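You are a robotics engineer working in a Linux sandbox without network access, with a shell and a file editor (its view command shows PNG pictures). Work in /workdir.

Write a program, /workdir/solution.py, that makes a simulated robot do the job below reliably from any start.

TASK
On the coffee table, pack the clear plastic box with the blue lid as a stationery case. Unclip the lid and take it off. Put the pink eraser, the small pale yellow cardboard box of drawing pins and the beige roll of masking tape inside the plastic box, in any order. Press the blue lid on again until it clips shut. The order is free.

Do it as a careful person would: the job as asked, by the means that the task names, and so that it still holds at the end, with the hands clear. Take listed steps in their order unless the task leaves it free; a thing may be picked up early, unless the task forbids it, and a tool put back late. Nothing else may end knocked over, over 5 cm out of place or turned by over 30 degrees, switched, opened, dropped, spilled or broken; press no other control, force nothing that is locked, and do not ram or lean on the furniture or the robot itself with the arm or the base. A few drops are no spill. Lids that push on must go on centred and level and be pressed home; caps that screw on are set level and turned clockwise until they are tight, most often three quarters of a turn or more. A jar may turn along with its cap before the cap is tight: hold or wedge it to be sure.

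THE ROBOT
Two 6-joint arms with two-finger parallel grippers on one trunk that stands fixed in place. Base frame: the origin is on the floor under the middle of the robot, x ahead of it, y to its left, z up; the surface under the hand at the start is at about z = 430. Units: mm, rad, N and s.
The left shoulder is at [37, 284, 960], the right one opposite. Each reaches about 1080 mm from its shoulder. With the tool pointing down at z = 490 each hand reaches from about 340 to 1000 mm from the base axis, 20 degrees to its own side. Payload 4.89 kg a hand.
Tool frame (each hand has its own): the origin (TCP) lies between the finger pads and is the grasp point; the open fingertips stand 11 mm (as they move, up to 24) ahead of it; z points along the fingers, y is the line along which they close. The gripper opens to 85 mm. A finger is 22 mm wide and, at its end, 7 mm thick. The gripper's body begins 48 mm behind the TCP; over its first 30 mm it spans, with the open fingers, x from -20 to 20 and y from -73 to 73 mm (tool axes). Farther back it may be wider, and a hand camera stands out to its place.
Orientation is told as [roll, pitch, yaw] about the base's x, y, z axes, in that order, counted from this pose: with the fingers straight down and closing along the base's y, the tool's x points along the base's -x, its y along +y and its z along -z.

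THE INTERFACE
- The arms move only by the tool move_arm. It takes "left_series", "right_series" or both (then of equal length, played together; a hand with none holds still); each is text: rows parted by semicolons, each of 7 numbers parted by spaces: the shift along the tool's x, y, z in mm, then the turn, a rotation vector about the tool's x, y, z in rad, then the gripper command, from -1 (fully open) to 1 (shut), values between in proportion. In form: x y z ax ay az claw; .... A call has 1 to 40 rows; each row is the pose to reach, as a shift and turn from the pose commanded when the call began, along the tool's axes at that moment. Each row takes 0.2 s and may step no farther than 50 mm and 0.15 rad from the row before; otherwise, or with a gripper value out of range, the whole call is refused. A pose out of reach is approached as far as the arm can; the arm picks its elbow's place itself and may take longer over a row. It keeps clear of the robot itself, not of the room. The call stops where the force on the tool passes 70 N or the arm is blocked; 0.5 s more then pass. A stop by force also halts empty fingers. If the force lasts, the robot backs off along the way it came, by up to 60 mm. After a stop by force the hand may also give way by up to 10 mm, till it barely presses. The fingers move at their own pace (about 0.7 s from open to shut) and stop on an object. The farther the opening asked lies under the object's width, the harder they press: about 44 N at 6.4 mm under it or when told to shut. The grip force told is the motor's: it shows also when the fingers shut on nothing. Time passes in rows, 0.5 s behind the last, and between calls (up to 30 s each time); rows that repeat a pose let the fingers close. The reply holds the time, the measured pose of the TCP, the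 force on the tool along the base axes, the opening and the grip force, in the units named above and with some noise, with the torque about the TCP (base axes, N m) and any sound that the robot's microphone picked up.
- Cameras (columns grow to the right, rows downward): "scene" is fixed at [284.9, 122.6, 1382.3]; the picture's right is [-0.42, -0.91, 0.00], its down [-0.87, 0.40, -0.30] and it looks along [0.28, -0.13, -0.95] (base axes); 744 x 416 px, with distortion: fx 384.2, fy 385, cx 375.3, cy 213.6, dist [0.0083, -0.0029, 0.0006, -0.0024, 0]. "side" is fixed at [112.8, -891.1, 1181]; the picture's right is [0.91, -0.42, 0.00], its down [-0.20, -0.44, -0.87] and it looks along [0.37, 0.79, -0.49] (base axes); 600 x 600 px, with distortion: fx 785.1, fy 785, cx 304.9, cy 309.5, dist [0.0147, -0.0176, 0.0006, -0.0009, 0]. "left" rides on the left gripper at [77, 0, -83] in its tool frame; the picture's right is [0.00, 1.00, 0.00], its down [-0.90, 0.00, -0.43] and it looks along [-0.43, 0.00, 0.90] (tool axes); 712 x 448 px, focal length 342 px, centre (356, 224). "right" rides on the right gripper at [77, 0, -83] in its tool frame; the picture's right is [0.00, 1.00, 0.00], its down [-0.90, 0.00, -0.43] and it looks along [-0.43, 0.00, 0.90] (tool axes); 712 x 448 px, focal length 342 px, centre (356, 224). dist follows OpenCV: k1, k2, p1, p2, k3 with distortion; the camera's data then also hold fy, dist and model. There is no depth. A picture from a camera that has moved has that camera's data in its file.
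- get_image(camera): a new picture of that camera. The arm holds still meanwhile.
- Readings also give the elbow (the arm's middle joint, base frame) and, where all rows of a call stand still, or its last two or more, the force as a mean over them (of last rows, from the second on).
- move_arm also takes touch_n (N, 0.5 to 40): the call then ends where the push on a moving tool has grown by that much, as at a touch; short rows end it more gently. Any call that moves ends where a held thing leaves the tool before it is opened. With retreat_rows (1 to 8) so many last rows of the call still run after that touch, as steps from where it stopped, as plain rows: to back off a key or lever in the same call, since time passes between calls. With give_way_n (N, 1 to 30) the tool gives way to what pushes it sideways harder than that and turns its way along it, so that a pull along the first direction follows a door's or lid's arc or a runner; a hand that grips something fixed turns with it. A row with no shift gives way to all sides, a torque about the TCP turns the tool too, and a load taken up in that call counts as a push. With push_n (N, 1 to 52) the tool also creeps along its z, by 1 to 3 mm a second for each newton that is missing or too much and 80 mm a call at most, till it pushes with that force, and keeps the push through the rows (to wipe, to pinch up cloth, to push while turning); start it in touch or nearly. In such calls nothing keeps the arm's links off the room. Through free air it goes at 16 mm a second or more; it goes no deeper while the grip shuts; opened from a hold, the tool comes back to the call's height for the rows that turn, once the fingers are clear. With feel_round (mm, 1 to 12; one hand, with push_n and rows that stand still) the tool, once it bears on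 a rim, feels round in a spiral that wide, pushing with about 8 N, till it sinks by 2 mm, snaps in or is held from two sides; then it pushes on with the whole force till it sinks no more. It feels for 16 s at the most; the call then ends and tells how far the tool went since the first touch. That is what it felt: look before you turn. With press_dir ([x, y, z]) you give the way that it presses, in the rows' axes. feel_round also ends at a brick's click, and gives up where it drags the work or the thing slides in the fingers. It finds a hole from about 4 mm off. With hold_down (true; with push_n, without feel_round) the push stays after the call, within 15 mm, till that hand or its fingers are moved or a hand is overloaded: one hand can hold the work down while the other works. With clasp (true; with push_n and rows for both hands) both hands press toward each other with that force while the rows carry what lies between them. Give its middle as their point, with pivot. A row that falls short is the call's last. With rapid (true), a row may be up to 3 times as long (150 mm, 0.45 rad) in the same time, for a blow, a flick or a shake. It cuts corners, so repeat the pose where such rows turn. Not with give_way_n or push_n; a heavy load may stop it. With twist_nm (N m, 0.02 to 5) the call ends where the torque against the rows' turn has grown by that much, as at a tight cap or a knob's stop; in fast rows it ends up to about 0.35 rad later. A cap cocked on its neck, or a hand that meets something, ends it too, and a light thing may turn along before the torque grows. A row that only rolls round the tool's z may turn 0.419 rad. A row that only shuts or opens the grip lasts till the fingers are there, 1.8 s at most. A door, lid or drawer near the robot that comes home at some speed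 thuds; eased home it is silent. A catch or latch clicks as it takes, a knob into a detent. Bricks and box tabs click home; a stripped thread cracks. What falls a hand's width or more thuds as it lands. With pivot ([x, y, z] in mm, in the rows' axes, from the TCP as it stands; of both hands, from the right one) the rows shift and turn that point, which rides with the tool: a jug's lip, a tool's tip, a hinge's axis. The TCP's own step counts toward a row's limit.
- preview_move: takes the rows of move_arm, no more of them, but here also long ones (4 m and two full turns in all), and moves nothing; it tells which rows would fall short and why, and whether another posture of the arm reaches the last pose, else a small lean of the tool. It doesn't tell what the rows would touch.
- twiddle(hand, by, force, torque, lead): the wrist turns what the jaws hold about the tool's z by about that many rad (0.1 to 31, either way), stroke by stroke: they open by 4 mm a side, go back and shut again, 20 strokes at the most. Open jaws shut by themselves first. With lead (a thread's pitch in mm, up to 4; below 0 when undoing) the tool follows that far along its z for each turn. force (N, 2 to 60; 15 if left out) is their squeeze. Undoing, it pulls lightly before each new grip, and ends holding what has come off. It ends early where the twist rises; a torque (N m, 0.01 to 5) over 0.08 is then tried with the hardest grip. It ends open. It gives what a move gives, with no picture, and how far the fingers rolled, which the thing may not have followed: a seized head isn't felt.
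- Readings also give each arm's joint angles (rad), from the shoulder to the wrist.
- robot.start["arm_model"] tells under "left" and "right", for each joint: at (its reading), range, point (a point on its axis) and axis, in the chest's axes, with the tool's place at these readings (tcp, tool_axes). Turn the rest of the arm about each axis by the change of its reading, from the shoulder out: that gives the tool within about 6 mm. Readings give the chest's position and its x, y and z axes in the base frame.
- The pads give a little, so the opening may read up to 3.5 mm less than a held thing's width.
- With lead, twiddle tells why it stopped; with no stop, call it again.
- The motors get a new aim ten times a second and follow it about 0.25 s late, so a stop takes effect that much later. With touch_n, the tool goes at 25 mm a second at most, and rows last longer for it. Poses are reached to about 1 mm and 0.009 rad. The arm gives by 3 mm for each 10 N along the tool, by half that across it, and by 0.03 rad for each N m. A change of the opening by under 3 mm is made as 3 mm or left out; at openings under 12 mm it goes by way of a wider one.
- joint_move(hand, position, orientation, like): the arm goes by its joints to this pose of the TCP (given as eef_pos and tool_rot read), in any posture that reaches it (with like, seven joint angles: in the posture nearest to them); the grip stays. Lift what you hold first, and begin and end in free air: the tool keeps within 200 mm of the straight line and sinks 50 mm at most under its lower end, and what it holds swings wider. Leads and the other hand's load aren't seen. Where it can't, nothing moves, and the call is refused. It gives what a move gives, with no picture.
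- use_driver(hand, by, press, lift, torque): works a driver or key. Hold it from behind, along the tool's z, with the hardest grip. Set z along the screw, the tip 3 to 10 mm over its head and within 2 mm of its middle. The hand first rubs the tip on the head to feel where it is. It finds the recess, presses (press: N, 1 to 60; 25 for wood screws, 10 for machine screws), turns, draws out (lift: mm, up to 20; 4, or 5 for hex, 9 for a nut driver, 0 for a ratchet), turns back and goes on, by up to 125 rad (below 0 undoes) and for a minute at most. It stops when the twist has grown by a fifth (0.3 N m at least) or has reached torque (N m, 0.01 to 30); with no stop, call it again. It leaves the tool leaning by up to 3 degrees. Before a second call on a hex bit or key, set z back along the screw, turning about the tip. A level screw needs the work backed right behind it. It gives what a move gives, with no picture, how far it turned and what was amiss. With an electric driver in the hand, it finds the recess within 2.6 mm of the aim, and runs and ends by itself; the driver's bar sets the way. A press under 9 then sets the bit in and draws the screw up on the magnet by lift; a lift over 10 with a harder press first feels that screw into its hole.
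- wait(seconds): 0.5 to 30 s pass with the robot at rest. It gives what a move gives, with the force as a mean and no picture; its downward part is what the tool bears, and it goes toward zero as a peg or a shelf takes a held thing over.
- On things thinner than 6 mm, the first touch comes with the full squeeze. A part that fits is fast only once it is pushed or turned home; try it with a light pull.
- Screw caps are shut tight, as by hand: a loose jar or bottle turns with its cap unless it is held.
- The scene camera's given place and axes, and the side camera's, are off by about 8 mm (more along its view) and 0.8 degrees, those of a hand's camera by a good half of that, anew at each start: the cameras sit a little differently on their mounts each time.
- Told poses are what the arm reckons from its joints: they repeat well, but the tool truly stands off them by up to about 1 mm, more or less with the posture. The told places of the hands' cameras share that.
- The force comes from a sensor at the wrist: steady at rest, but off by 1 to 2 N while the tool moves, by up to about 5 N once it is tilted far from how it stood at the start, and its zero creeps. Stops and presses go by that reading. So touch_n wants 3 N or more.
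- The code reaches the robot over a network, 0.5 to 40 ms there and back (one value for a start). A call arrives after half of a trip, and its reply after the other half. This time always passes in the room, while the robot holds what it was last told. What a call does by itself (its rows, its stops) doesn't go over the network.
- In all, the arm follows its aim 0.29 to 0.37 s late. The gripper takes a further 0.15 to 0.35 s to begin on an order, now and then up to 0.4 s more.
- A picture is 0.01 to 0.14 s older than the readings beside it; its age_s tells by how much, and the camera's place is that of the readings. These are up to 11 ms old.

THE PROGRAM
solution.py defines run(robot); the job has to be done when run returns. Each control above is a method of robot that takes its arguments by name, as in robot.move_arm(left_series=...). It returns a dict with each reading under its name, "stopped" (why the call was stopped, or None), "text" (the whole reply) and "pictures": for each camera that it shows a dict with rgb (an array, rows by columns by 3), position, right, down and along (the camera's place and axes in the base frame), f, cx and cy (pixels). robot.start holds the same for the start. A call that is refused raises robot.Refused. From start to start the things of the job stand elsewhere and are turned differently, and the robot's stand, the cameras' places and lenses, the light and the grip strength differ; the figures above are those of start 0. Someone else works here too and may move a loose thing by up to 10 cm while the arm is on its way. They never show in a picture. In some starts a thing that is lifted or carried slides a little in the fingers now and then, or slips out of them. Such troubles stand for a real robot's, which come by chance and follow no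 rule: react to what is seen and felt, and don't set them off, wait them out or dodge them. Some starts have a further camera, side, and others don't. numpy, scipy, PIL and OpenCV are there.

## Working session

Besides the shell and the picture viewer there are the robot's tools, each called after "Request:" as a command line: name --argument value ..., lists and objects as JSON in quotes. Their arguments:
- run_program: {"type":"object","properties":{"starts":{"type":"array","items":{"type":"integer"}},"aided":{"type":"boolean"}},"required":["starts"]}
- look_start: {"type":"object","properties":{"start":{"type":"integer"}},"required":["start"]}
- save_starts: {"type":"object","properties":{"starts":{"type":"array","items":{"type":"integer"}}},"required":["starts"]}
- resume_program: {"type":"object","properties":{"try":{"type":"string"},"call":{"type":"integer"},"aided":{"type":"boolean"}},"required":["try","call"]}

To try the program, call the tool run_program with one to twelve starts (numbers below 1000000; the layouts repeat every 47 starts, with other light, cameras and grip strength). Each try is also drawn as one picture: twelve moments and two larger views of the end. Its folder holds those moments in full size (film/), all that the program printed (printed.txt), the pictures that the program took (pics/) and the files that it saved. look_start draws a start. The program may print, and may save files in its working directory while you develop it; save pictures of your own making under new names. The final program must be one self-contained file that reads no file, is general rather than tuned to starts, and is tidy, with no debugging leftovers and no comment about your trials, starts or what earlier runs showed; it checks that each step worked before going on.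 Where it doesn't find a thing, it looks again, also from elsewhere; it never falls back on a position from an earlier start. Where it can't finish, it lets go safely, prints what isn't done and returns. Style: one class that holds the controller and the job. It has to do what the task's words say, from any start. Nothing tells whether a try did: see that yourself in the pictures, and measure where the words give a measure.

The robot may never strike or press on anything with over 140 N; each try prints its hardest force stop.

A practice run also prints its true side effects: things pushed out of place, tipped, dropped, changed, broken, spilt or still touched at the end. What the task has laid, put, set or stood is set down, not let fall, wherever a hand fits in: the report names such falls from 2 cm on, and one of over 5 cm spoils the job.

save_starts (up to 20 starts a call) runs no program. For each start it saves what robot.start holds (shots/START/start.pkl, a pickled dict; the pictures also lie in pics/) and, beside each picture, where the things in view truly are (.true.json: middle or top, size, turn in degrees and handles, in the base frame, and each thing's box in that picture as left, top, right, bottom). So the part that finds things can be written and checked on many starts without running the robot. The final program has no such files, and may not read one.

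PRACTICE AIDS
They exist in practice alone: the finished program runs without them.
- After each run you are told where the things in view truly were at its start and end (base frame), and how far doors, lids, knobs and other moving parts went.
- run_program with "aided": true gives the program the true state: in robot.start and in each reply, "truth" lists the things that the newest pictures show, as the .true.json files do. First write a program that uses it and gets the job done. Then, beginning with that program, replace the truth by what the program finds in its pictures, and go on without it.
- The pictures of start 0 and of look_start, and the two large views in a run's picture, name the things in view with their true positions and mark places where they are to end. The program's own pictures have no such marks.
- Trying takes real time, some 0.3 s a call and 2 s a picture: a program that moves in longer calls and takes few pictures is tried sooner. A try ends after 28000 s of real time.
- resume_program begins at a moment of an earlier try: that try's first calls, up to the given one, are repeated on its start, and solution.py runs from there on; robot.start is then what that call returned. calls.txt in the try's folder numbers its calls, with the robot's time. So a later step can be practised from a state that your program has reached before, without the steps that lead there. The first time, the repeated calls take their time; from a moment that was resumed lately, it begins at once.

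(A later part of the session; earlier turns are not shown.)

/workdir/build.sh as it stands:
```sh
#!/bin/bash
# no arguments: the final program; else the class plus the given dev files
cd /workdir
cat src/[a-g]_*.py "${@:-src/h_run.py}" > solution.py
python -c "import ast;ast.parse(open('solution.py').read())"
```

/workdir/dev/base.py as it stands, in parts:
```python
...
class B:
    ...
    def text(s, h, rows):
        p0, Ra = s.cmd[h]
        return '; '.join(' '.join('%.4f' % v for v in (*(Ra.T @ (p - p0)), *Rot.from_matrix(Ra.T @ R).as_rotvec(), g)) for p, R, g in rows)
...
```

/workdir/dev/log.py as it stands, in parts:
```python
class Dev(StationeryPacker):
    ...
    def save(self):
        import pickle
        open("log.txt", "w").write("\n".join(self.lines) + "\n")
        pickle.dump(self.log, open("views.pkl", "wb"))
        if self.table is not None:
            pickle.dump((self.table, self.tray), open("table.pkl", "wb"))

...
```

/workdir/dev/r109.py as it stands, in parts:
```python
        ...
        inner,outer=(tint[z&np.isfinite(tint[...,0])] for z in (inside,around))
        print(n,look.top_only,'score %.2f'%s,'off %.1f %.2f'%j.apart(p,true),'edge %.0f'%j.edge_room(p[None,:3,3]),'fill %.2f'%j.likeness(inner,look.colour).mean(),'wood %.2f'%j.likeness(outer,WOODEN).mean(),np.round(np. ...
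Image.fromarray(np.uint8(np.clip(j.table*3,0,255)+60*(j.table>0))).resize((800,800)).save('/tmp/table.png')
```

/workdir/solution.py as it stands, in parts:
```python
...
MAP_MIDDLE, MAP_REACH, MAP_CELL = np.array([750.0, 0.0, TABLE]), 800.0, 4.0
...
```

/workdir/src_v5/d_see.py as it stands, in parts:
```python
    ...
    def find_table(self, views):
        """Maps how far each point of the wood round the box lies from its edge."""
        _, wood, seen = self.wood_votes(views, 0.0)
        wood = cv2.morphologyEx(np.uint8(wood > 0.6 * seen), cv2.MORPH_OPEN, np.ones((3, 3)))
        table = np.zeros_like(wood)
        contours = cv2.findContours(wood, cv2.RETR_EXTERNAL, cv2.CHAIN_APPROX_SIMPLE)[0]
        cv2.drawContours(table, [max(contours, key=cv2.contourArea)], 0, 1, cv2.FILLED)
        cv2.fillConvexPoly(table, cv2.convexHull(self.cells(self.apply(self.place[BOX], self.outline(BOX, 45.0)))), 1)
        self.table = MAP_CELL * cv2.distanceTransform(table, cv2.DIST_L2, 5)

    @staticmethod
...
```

View /tmp/tm.png

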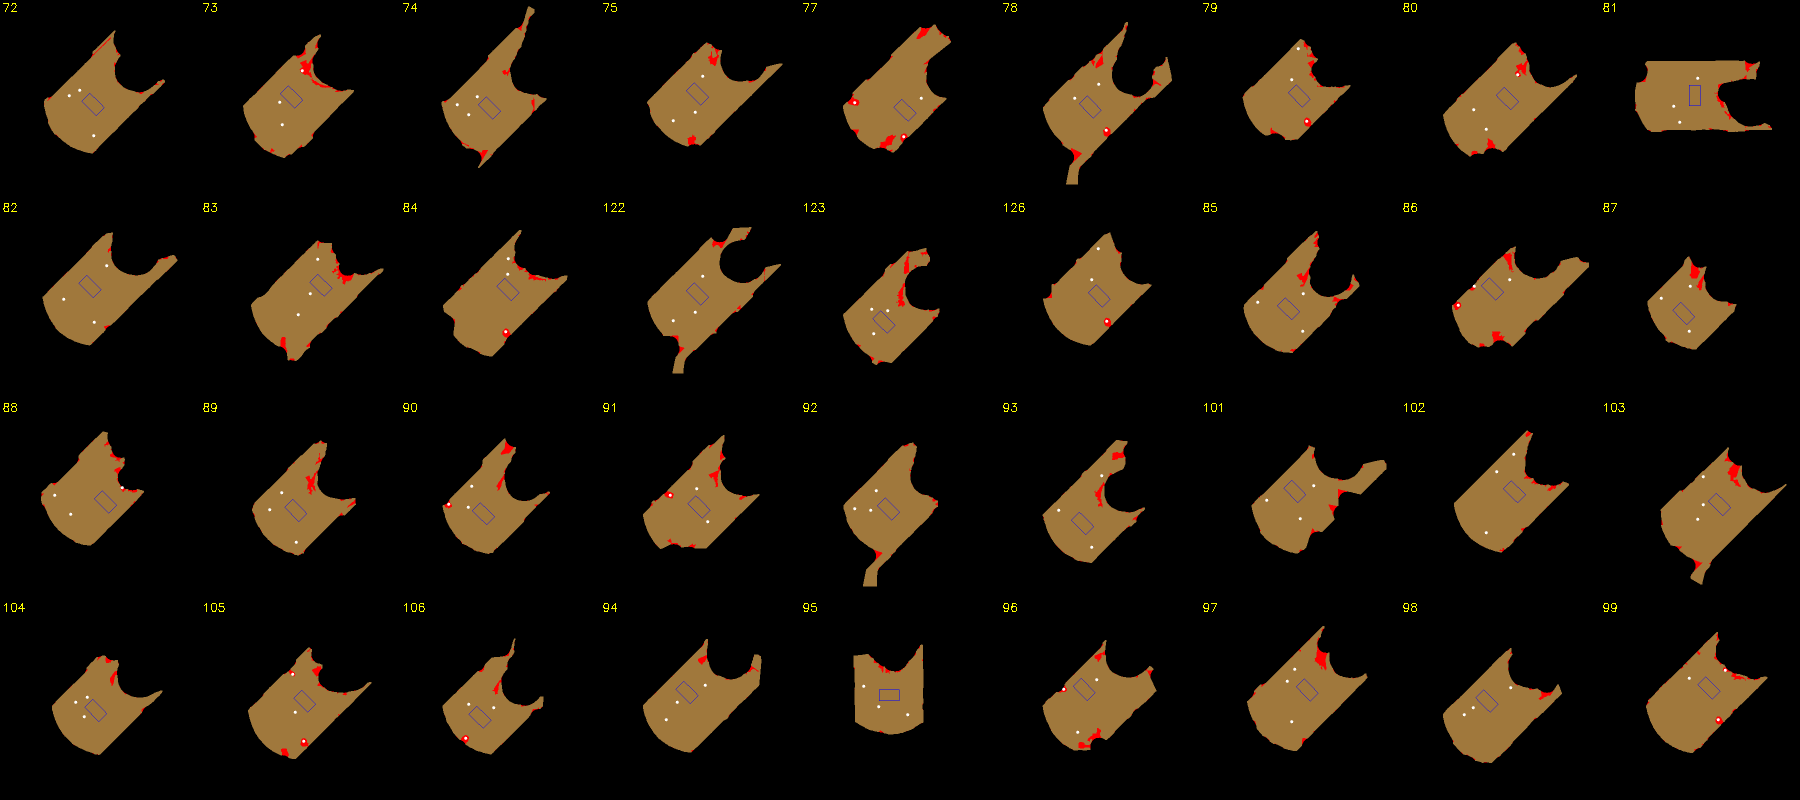

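```bash
cd /workdir && python - <<'E'
p='src/d_see.py'; s=open(p).read()
s=s.replace('''        """Maps how far each point of the wood round the box lies from its edge."""
''','''        """Maps how far each point of the wood round the box lies from its edge, bridging what things hide of it."""
''')
old='''        self.table = MAP_CELL * cv2.distanceTransform(table, cv2.DIST_L2, 5)
'''
new='''        disc = cv2.getStructuringElement(cv2.MORPH_ELLIPSE, (35, 35))
        table |= cv2.morphologyEx(table, cv2.MORPH_CLOSE, disc, borderValue=0)
        self.table = MAP_CELL * cv2.distanceTransform(table, cv2.DIST_L2, 5)
'''
assert old in s
open(p,'w').write(s.replace(old,new))
E
cp solution.py solution_037.py.bak; ./build.sh; diff solution_037.py.bak solution.py; awk 'length>120' solution.py | wc -l
sed -i 's/j.sightings(v,PINS/StationeryPacker.sightings(j,v,PINS/' dev/r109.py && python dev/r109.py | grep -v False; (python dev/mock.py 15 43 2 2>&1 | tail -8)
```

```text
700c700
<         """Maps how far each point of the wood round the box lies from its edge."""
---
>         """Maps how far each point of the wood round the box lies from its edge, bridging what things hide of it."""
706a707,708
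>         disc = cv2.getStructuringElement(cv2.MORPH_ELLIPSE, (35, 35))
>         table |= cv2.morphologyEx(table, cv2.MORPH_CLOSE, disc, borderValue=0)
0
{'left': array([ 0.3,  0.4,  8.3, -0. , -0. ,  0. ]), 'right': array([-1.1, -2.2, -1.7, -0. , -0. ,  0. ])}
true [388. -18. 450.] edge room 19.987598
173_right True score 0.96 off 0.1 0.01 edge 20 fill 0.63 wood 0.66 [85. 73.] sight [np.float64(0.96), np.float64(0.96)]
180_right True score 0.95 off 0.8 0.00 edge 20 fill 0.85 wood 0.66 [76. 69.] sight [np.float64(0.95), np.float64(0.95)]
183_right True score 0.94 off 0.6 0.01 edge 20 fill 0.73 wood 0.69 [77. 73.] sight [np.float64(0.94), np.float64(0.94)]
189_left True score 0.68 off 0.9 0.01 edge 20 fill 0.54 wood 0.53 [84. 79.] sight [np.float64(0.68), np.float64(0.68)]
195_left True score 0.75 off 2.0 0.01 edge 17 fill 0.51 wood 0.65 [85. 81.] sight [np.float64(0.75), np.float64(0.75)]
206_left True score 0.95 off 0.3 0.01 edge 20 fill 0.75 wood 0.69 [79. 72.] sight [np.float64(0.95), np.float64(0.95)]
211_right True score 0.89 off 0.6 0.01 edge 20 fill 0.69 wood 0.71 [80. 73.] sight [np.float64(0.89), np.float64(0.89)]
15 t248 pictures 52 clipped True {'masking tape': array([-14.,   0., -39.]), 'eraser': array([ 44.,   0., -46.]), 'box of pins': array([ 14.,   0., -37.])} box moved 0
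43 t208 pictures 41 clipped True {'masking tape': array([-14.,   0., -39.]), 'eraser': array([ 44.,   0., -46.]), 'box of pins': array([ 14.,  -0., -37.])} box moved 0
2 t211 pictures 41 clipped True {'masking tape': array([-14.,   0., -39.]), 'eraser': array([ 44.,  -0., -46.]), 'box of pins': array([ 15.,   0., -37.])} box moved 0
```

Request:
run_program --starts '[156,137,143,133,124,146,152,119,120,121,125,127]'

```text
start 156: the program ran to its end; ended at 335 s after 211 calls; force stops 0; side effects: none; picture: runs/038_start156/film.png
truly, at the start (base frame, mm): food box middle [693.0, 31.0, 460.0], turned -135.0 degrees; pink eraser middle [716.0, -314.0, 435.0], turned -20.0 degrees; drawing pin box middle [388.0, -18.0, 440.0], turned -149.0 degrees; masking tape roll middle [779.0, 202.0, 439.0], turned 54.0 degrees; tied bunch of tulips middle [989.0, -225.0, 678.0], turned -135.0 degrees; frosted candle glass middle [914.0, -271.0, 472.0], turned -135.0 degrees; glass jar with ribbon middle [989.0, -225.0, 521.0], turned -160.0 degrees; lid middle [693.0, 31.0, 489.0], turned -135.0 degrees; round silver tray middle [1024.0, -232.0, 441.0], turned -135.0 degrees; hearth-side table leaf middle [629.0, -319.0, 298.0], turned to -0.0 degrees (shut 0.0, open 90.0)
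truly, at the end (base frame, mm): food box middle [681.0, 28.0, 460.0], turned -135.0 degrees; pink eraser middle [717.0, 63.0, 439.0], turned -45.0 degrees; drawing pin box middle [691.0, 38.0, 444.0], turned 135.0 degrees; masking tape roll middle [649.0, -2.0, 443.0], turned 22.0 degrees
truly, parts that move: hearth-side table leaf turns from 0 (shut) to 90 (open) degrees: -0 at the start, -0 to -0 on the way, -0 at the end; sofa-side leaf support slides from 0 (shut) to 150 (open) mm: 0 at the start, 0 to 0 on the way, 0 at the end; sofa-side table leaf turns from 0 (shut) to 90 (open) degrees: -0 at the start, -0 to -0 on the way, -0 at the end

start 137: the program ran to its end; ended at 344 s after 214 calls; force stops 0; side effects: none; picture: runs/038_start137/film.png
truly, at the start (base frame, mm): food box middle [616.0, 108.0, 460.0], turned -135.0 degrees; pink eraser middle [520.0, -114.0, 435.0], turned -7.0 degrees; drawing pin box middle [338.0, 33.0, 440.0], turned 63.0 degrees; masking tape roll middle [494.0, 57.0, 439.0], turned -137.0 degrees; tied bunch of tulips middle [912.0, -148.0, 678.0], turned -135.0 degrees; lid middle [616.0, 108.0, 489.0], turned -135.0 degrees; frosted candle glass middle [837.0, -194.0, 472.0], turned -135.0 degrees; glass jar with ribbon middle [911.0, -148.0, 521.0], turned -160.0 degrees
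truly, at the end (base frame, mm): food box middle [607.0, 105.0, 460.0], turned -134.0 degrees; pink eraser middle [642.0, 140.0, 439.0], turned -44.0 degrees; drawing pin box middle [618.0, 115.0, 444.0], turned 136.0 degrees; masking tape roll middle [577.0, 76.0, 443.0], turned 129.0 degrees; lid middle [607.0, 105.0, 489.0], turned -135.0 degrees
truly, parts that move: hearth-side table leaf turns from 0 (shut) to 90 (open) degrees: -0 at the start, -0 to -0 on the way, -0 at the end

start 143: the program ran to its end; ended at 369 s after 225 calls; force stops 0; side effects: none; picture: runs/038_start143/film.png
truly, at the start (base frame, mm): food box middle [622.0, -85.0, 460.0], turned -135.0 degrees; pink eraser middle [723.0, -165.0, 435.0], turned 127.0 degrees; drawing pin box middle [458.0, -91.0, 440.0], turned -7.0 degrees; masking tape roll middle [569.0, 257.0, 439.0], turned -30.0 degrees; tied bunch of tulips middle [918.0, -341.0, 678.0], turned -135.0 degrees; lid middle [622.0, -85.0, 489.0], turned -135.0 degrees; glass jar with ribbon middle [918.0, -341.0, 521.0], turned -160.0 degrees; frosted candle glass middle [844.0, -387.0, 472.0], turned -135.0 degrees
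truly, at the end (base frame, mm): food box middle [609.0, -91.0, 460.0], turned -135.0 degrees; pink eraser middle [642.0, -57.0, 439.0], turned 135.0 degrees; drawing pin box middle [620.0, -81.0, 444.0], turned -45.0 degrees; masking tape roll middle [577.0, -122.0, 443.0], turned -127.0 degrees
truly, parts that move: hearth-side table leaf turns from 0 (shut) to 90 (open) degrees: -0 at the start, -0 to -0 on the way, -0 at the end; sofa-side table leaf turns from 0 (shut) to 90 (open) degrees: -0 at the start, -0 to -0 on the way, -0 at the end
Trying again: the masking tape has moved.

start 133: the program ran to its end; ended at 380 s after 223 calls; force stops 0; side effects: none; picture: runs/038_start133/film.png
truly, at the start (base frame, mm): food box middle [688.0, -90.0, 460.0], turned -135.0 degrees; pink eraser middle [825.0, -164.0, 435.0], turned -142.0 degrees; drawing pin box middle [542.0, -112.0, 440.0], turned -41.0 degrees; masking tape roll middle [412.0, 38.0, 439.0], turned -46.0 degrees; lid middle [688.0, -90.0, 489.0], turned -135.0 degrees; tied bunch of tulips middle [984.0, -346.0, 678.0], turned -135.0 degrees; hearth-side leaf support middle [805.0, -214.0, 395.0], slid to 0.0 (shut 0.0, open 150.0); frosted candle glass middle [909.0, -392.0, 472.0], turned -135.0 degrees
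truly, at the end (base frame, mm): food box middle [679.0, -92.0, 460.0], turned -135.0 degrees; pink eraser middle [713.0, -58.0, 439.0], turned -45.0 degrees; drawing pin box middle [690.0, -82.0, 444.0], turned -45.0 degrees; masking tape roll middle [648.0, -122.0, 443.0], turned -142.0 degrees
truly, parts that move: hearth-side leaf support slides from 0 (shut) to 150 (open) mm: 0 at the start, 0 to 0 on the way, 0 at the end; hearth-side table leaf turns from 0 (shut) to 90 (open) degrees: -0 at the start, -0 to -0 on the way, -0 at the end

start 124: the program ran to its end; ended at 421 s after 233 calls; force stops 0; side effects: none; picture: runs/038_start124/film.png
truly, at the start (base frame, mm): food box middle [787.0, 80.0, 460.0], turned -135.0 degrees; pink eraser middle [919.0, -15.0, 435.0], turned 110.0 degrees; food box top [787.0, 80.0, 434.0], turned -135.0 degrees; drawing pin box middle [384.0, 18.0, 440.0], turned -167.0 degrees; masking tape roll middle [779.0, 290.0, 439.0], turned -86.0 degrees; lid middle [787.0, 80.0, 489.0], turned -135.0 degrees
truly, at the end (base frame, mm): food box middle [787.0, 70.0, 460.0], turned -134.0 degrees; pink eraser middle [821.0, 104.0, 439.0], turned 136.0 degrees; drawing pin box middle [798.0, 80.0, 444.0], turned 136.0 degrees; masking tape roll middle [756.0, 38.0, 443.0], turned -142.0 degrees
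truly, parts that move: sofa-side table leaf turns from 0 (shut) to 90 (open) degrees: -0 at the start, -0 to -0 on the way, -0 at the end; hearth-side table leaf turns from 0 (shut) to 90 (open) degrees: -0 at the start, -0 to -0 on the way, -0 at the end

start 146: the program ran to its end; ended at 393 s after 242 calls; force stops 0; side effects: none; picture: runs/038_start146/film.png
truly, at the start (base frame, mm): food box middle [821.0, -97.0, 460.0], turned -135.0 degrees; pink eraser middle [950.0, -240.0, 435.0], turned -165.0 degrees; drawing pin box middle [660.0, -178.0, 440.0], turned -171.0 degrees; masking tape roll middle [894.0, 154.0, 439.0], turned -100.0 degrees; lid middle [821.0, -97.0, 489.0], turned -135.0 degrees; hearth-side table leaf middle [629.0, -319.0, 298.0], turned to -0.0 degrees (shut 0.0, open 90.0)
truly, at the end (base frame, mm): food box middle [812.0, -101.0, 460.0], turned -135.0 degrees; pink eraser middle [846.0, -66.0, 439.0], turned 135.0 degrees; drawing pin box middle [822.0, -90.0, 444.0], turned 135.0 degrees; masking tape roll middle [780.0, -130.0, 443.0], turned 172.0 degrees
truly, parts that move: hearth-side table leaf turns from 0 (shut) to 90 (open) degrees: -0 at the start, -0 to -0 on the way, -0 at the end; sofa-side table leaf turns from 0 (shut) to 90 (open) degrees: -0 at the start, -0 to -0 on the way, -0 at the end
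Trying again: the masking tape has moved.

start 152: the program ran to its end; ended at 380 s after 224 calls; force stops 0; side effects: none; picture: runs/038_start152/film.png
truly, at the start (base frame, mm): food box middle [786.0, 8.0, 460.0], turned -135.0 degrees; pink eraser middle [689.0, -208.0, 435.0], turned -147.0 degrees; food box top [786.0, 8.0, 434.0], turned -135.0 degrees; drawing pin box middle [709.0, 94.0, 440.0], turned -6.0 degrees; masking tape roll middle [777.0, 329.0, 439.0], turned 29.0 degrees; lid middle [786.0, 8.0, 489.0], turned -135.0 degrees
truly, at the end (base frame, mm): food box middle [777.0, 3.0, 460.0], turned -135.0 degrees; pink eraser middle [813.0, 38.0, 439.0], turned -45.0 degrees; food box top [777.0, 3.0, 434.0], turned -135.0 degrees; drawing pin box middle [788.0, 14.0, 444.0], turned -46.0 degrees; masking tape roll middle [747.0, -28.0, 443.0], turned -31.0 degrees
truly, parts that move: sofa-side table leaf turns from 0 (shut) to 90 (open) degrees: -0 at the start, -0 to -0 on the way, -0 at the end; hearth-side table leaf turns from 0 (shut) to 90 (open) degrees: -0 at the start, -0 to -0 on the way, -0 at the end

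start 119: the program ran to its end; ended at 338 s after 217 calls; force stops 0; side effects: none; picture: runs/038_start119/film.png
truly, at the start (base frame, mm): food box middle [692.0, 33.0, 460.0], turned -135.0 degrees; pink eraser middle [587.0, -80.0, 435.0], turned -25.0 degrees; drawing pin box middle [503.0, -38.0, 440.0], turned 167.0 degrees; masking tape roll middle [699.0, 283.0, 439.0], turned 72.0 degrees; tied bunch of tulips middle [987.0, -223.0, 678.0], turned -135.0 degrees; glass jar with ribbon middle [987.0, -223.0, 521.0], turned -160.0 degrees; lid middle [692.0, 33.0, 489.0], turned -135.0 degrees; frosted candle glass middle [913.0, -269.0, 472.0], turned -135.0 degrees; round silver tray middle [1023.0, -230.0, 441.0], turned -135.0 degrees; marble coaster middle [1100.0, -188.0, 462.0], turned -103.0 degrees; marble coaster middle [1100.0, -188.0, 454.0], turned -107.0 degrees; sofa-side leaf support middle [938.0, -10.0, 395.0], slid to 0.0 (shut 0.0, open 150.0)
truly, at the end (base frame, mm): food box middle [679.0, 27.0, 460.0], turned -134.0 degrees; pink eraser middle [714.0, 64.0, 439.0], turned -44.0 degrees; drawing pin box middle [688.0, 38.0, 444.0], turned 136.0 degrees; masking tape roll middle [648.0, -4.0, 443.0], turned 17.0 degrees
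truly, parts that move: sofa-side leaf support slides from 0 (shut) to 150 (open) mm: 0 at the start, 0 to 0 on the way, 0 at the end; hearth-side table leaf turns from 0 (shut) to 90 (open) degrees: -0 at the start, -0 to -0 on the way, -0 at the end; sofa-side table leaf turns from 0 (shut) to 90 (open) degrees: -0 at the start, -0 to -0 on the way, -0 at the end
Trying again: the masking tape has moved.

start 120: the program ran to its end; ended at 390 s after 230 calls; force stops 0; side effects: none; picture: runs/038_start120/film.png
truly, at the start (base frame, mm): food box middle [680.0, -27.0, 460.0], turned -135.0 degrees; pink eraser middle [767.0, -238.0, 435.0], turned 144.0 degrees; drawing pin box middle [584.0, 17.0, 440.0], turned 57.0 degrees; masking tape roll middle [604.0, 197.0, 439.0], turned 97.0 degrees; lid middle [680.0, -27.0, 489.0], turned -135.0 degrees; hearth-side leaf support middle [734.0, -214.0, 395.0], slid to 0.0 (shut 0.0, open 150.0); tied bunch of tulips middle [976.0, -283.0, 678.0], turned -135.0 degrees; frosted candle glass middle [902.0, -329.0, 472.0], turned -135.0 degrees; glass jar with ribbon middle [976.0, -283.0, 521.0], turned -160.0 degrees; hearth-side table leaf middle [629.0, -319.0, 298.0], turned to -0.0 degrees (shut 0.0, open 90.0)
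truly, at the end (base frame, mm): food box middle [670.0, -31.0, 460.0], turned -135.0 degrees; pink eraser middle [704.0, 3.0, 439.0], turned 135.0 degrees; drawing pin box middle [681.0, -21.0, 444.0], turned -46.0 degrees; masking tape roll middle [639.0, -61.0, 443.0], turned 7.0 degrees
truly, parts that move: hearth-side leaf support slides from 0 (shut) to 150 (open) mm: 0 at the start, 0 to 0 on the way, 0 at the end; hearth-side table leaf turns from 0 (shut) to 90 (open) degrees: -0 at the start, -0 to -0 on the way, -0 at the end; sofa-side table leaf turns from 0 (shut) to 90 (open) degrees: -0 at the start, -0 to -0 on the way, -0 at the end

start 121: the program ran to its end; ended at 364 s after 225 calls; force stops 0; side effects: none; picture: runs/038_start121/film.png
truly, at the start (base frame, mm): food box middle [663.0, 61.0, 460.0], turned -135.0 degrees; pink eraser middle [566.0, -29.0, 435.0], turned 82.0 degrees; drawing pin box middle [496.0, 115.0, 440.0], turned 37.0 degrees; masking tape roll middle [404.0, 35.0, 439.0], turned 37.0 degrees; tied bunch of tulips middle [959.0, -195.0, 678.0], turned -135.0 degrees; glass jar with ribbon middle [959.0, -195.0, 521.0], turned -160.0 degrees; frosted candle glass middle [885.0, -241.0, 472.0], turned -135.0 degrees; lid middle [663.0, 61.0, 489.0], turned -135.0 degrees; round silver tray middle [994.0, -202.0, 441.0], turned -135.0 degrees
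truly, at the end (base frame, mm): food box middle [649.0, 56.0, 460.0], turned -135.0 degrees; pink eraser middle [682.0, 90.0, 439.0], turned 135.0 degrees; drawing pin box middle [659.0, 66.0, 444.0], turned -45.0 degrees; masking tape roll middle [617.0, 26.0, 443.0], turned -53.0 degrees
truly, parts that move: sofa-side table leaf turns from 0 (shut) to 90 (open) degrees: -0 at the start, -0 to -0 on the way, -0 at the end; hearth-side table leaf turns from 0 (shut) to 90 (open) degrees: -0 at the start, -0 to -0 on the way, -0 at the end

start 125: the program ran to its end; ended at 514 s after 312 calls; force stops 0; side effects: none; picture: runs/038_start125/film.png
truly, at the start (base frame, mm): food box middle [670.0, 54.0, 460.0], turned -135.0 degrees; pink eraser middle [738.0, -127.0, 435.0], turned 154.0 degrees; drawing pin box middle [544.0, -15.0, 440.0], turned 129.0 degrees; masking tape roll middle [798.0, 241.0, 439.0], turned -30.0 degrees; lid middle [670.0, 54.0, 489.0], turned -135.0 degrees; tied bunch of tulips middle [966.0, -202.0, 678.0], turned -135.0 degrees; frosted candle glass middle [892.0, -248.0, 472.0], turned -135.0 degrees; glass jar with ribbon middle [966.0, -202.0, 521.0], turned -160.0 degrees
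truly, at the end (base frame, mm): food box middle [667.0, 43.0, 460.0], turned -135.0 degrees; pink eraser middle [701.0, 79.0, 439.0], turned 136.0 degrees; drawing pin box middle [679.0, 54.0, 444.0], turned 135.0 degrees; masking tape roll middle [635.0, 14.0, 443.0], turned -98.0 degrees
truly, parts that move: hearth-side table leaf turns from 0 (shut) to 90 (open) degrees: -0 at the start, -0 to -0 on the way, -0 at the end; sofa-side table leaf turns from 0 (shut) to 90 (open) degrees: -0 at the start, -0 to -0 on the way, -0 at the end
Trying again: the lid slipped out of the fingers.
Trying again: the masking tape has moved.
Trying again: the masking tape slipped out of the fingers.
Trying again: the lid slipped out of the fingers.

start 127: the program ran to its end; ended at 424 s after 260 calls; force stops 0; side effects: none; picture: runs/038_start127/film.png
truly, at the start (base frame, mm): food box middle [808.0, -13.0, 460.0], turned -135.0 degrees; pink eraser middle [888.0, -206.0, 435.0], turned -132.0 degrees; drawing pin box middle [639.0, 233.0, 440.0], turned -75.0 degrees; masking tape roll middle [539.0, 75.0, 439.0], turned -119.0 degrees; lid middle [808.0, -13.0, 489.0], turned -135.0 degrees
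truly, at the end (base frame, mm): food box middle [798.0, -16.0, 460.0], turned -135.0 degrees; pink eraser middle [834.0, 18.0, 439.0], turned -46.0 degrees; drawing pin box middle [808.0, -6.0, 444.0], turned -45.0 degrees; masking tape roll middle [768.0, -47.0, 443.0], turned -146.0 degrees
truly, parts that move: sofa-side table leaf turns from 0 (shut) to 90 (open) degrees: -0 at the start, -0 to -0 on the way, -0 at the end; hearth-side table leaf turns from 0 (shut) to 90 (open) degrees: -0 at the start, -0 to -0 on the way, -0 at the end
Trying again: the lid slipped out of the fingers.
```

```bash
cd /workdir && md5sum solution.py runs/038_start*/solution.py | awk '{print $1}' | sort | uniq -c; for d in runs/038_start*; do echo "$d: $(tr '\n' '|' < $d/printed.txt)"; done; cat ends.py; ls runs/038_start156/film; grep -nE "open\(|pickle|truth|import " solution.py
```

```text
     13 72cdfb983b7e5f9da427898b9a06533c
runs/038_start119: Trying again: the masking tape has moved.|
runs/038_start120: 
runs/038_start121: 
runs/038_start124: 
runs/038_start125: Trying again: the lid slipped out of the fingers.|Trying again: the masking tape has moved.|Trying again: the masking tape slipped out of the fingers.|Trying again: the lid slipped out of the fingers.|
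runs/038_start127: Trying again: the lid slipped out of the fingers.|
runs/038_start133: 
runs/038_start137: 
runs/038_start143: Trying again: the masking tape has moved.|
runs/038_start146: Trying again: the masking tape has moved.|
runs/038_start152: 
runs/038_start156: 
import sys,glob,ds,cv2
ims=[];lab=[]
for d in sorted(glob.glob(f"runs/{sys.argv[1]}_start*")):
    f=sorted(glob.glob(d+"/pics/*_left.png")+glob.glob(d+"/pics/*_right.png"),key=lambda p:int(p.split("/")[-1].split("_")[0]))[-1]
    ims.append(cv2.imread(f)[60:400,150:560,::-1]); lab.append(d.split("_")[-1])
ds.sheet(ims,6,"v/m.png",lab,scale=0.6)
00_0s.png
01_19s.png
02_37s.png
03_59s.png
04_78s.png
05_100s.png
06_120s.png
07_154s.png
08_183s.png
09_233s.png
10_273s.png
11_335s.png
6:import collections
7:import contextlib
8:import itertools
10:import cv2
11:import numpy as np
12:from scipy.optimize import least_squares
13:from scipy.spatial.distance import cdist
14:from scipy.spatial.transform import Rotation
```

```bash
cd /workdir && python3 - <<'E'
from PIL import Image, ImageDraw
import glob
runs=sorted(glob.glob('runs/038_start*'))
W,H=480,302
sheet=Image.new('RGB',(W*4,H*3))
for i,r in enumerate(runs):
    f=[p for p in sorted(glob.glob(r+'/pics/*.png')) if 'left' in p or 'right' in p][-1]
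    im=Image.open(f).convert('RGB').resize((W,H))
    ImageDraw.Draw(im).text((4,4),r[-8:]+' '+f.split('/')[-1],fill=(255,0,0))
    sheet.paste(im,((i%4)*W,(i//4)*H))
sheet.save('/tmp/ends38.png')
E
```

```text
(no output)
```

View /tmp/ends38.png

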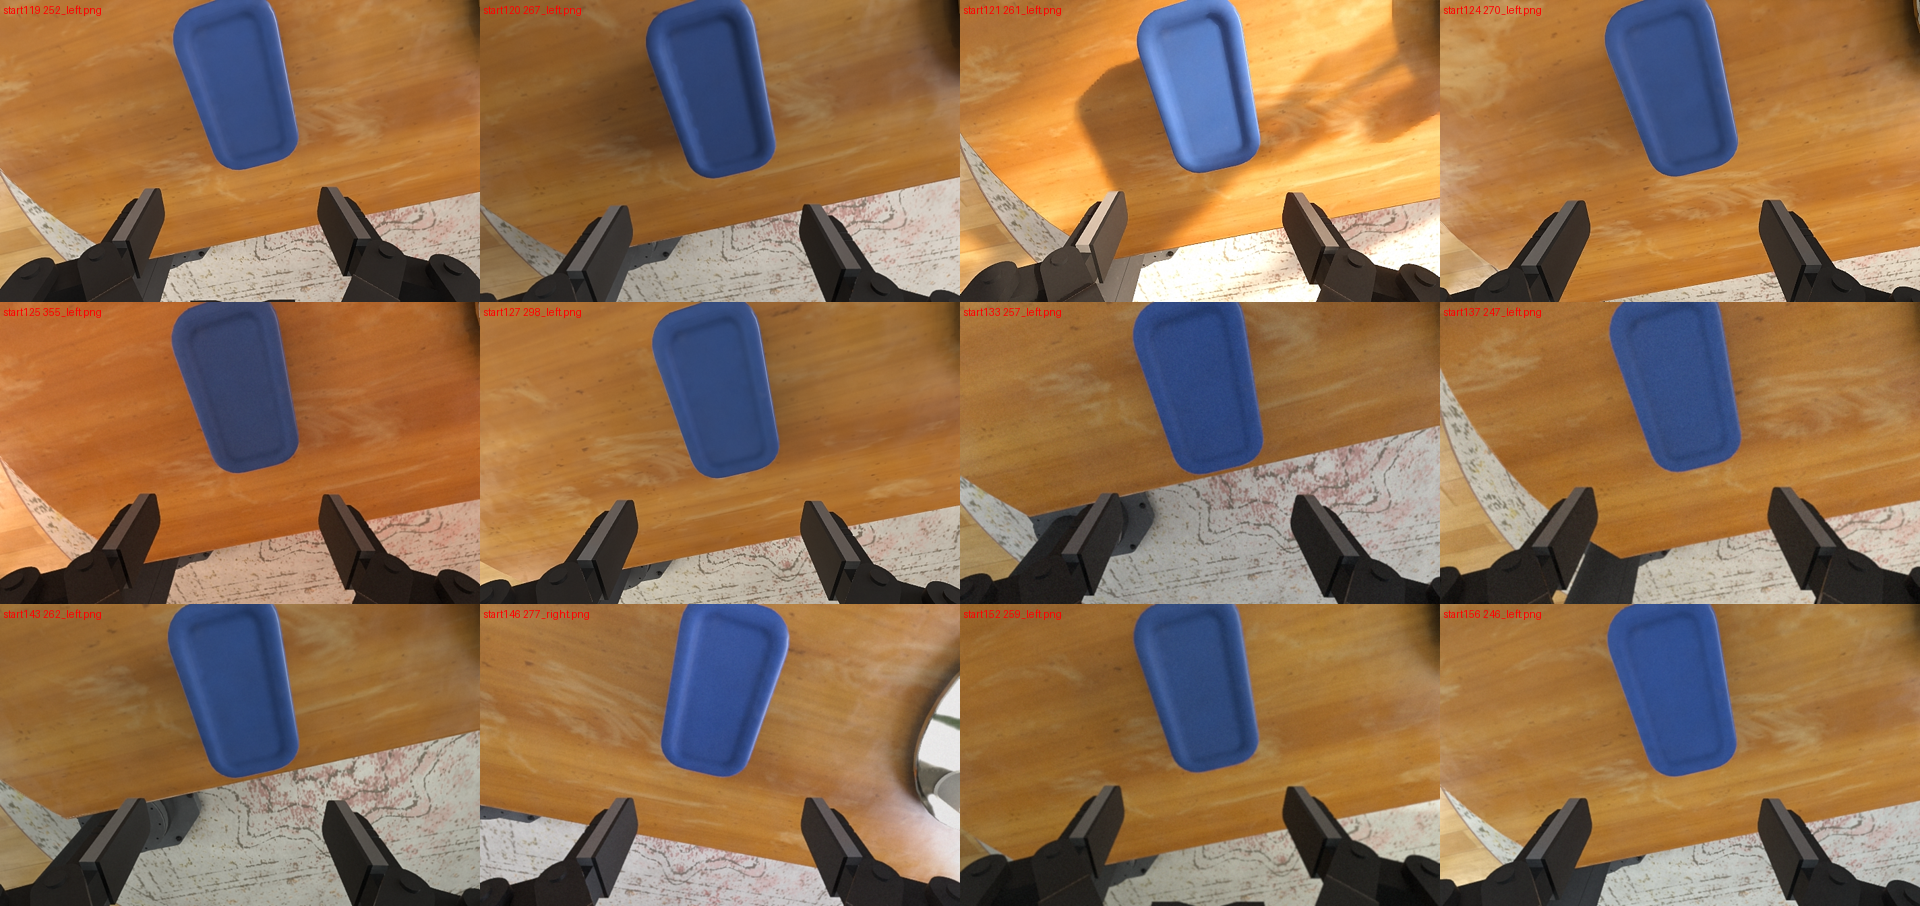

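View /workdir/runs/038_start125/film.png

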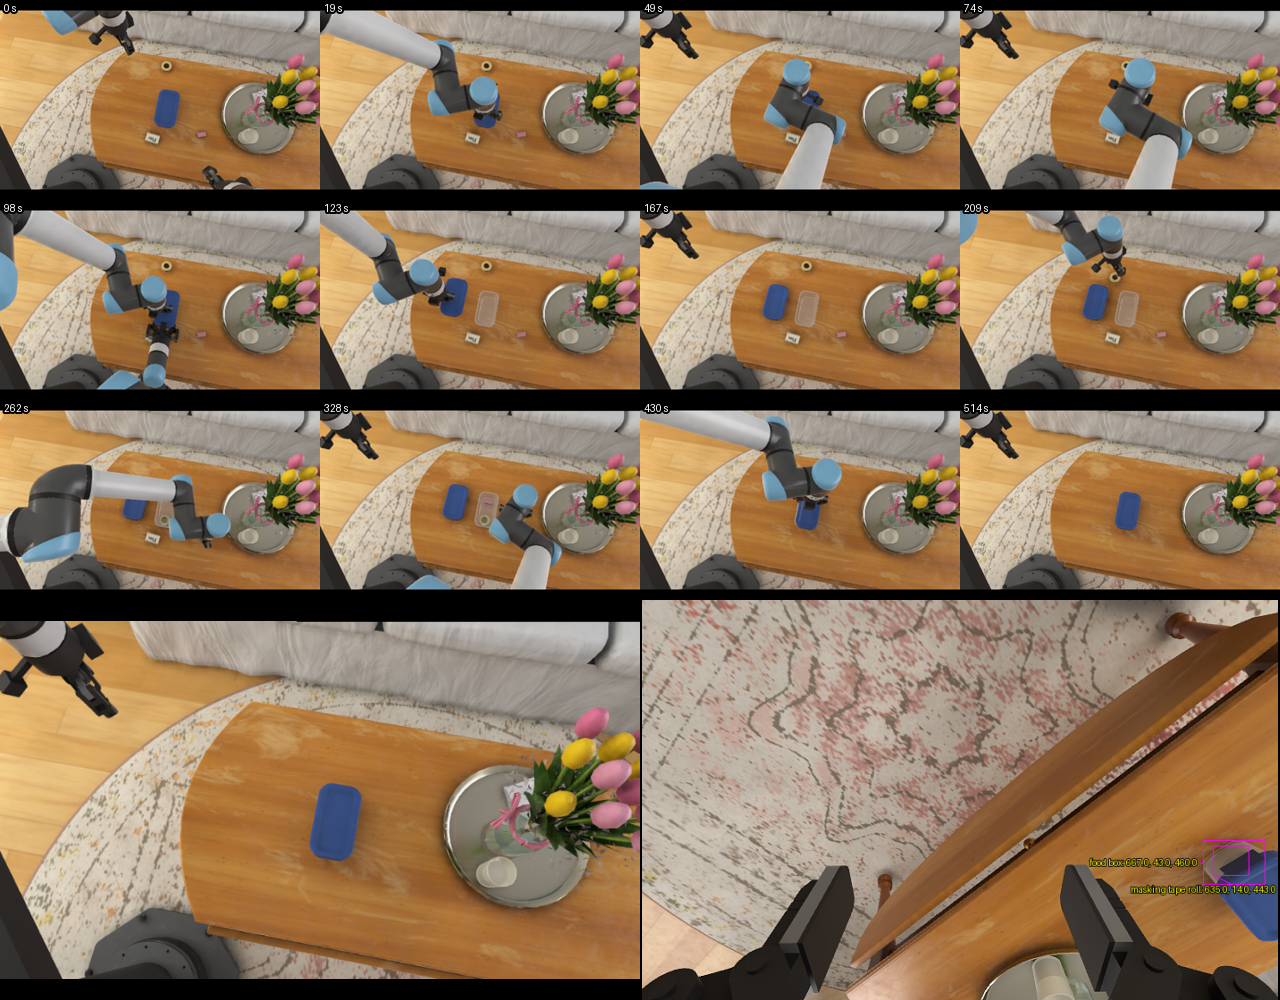

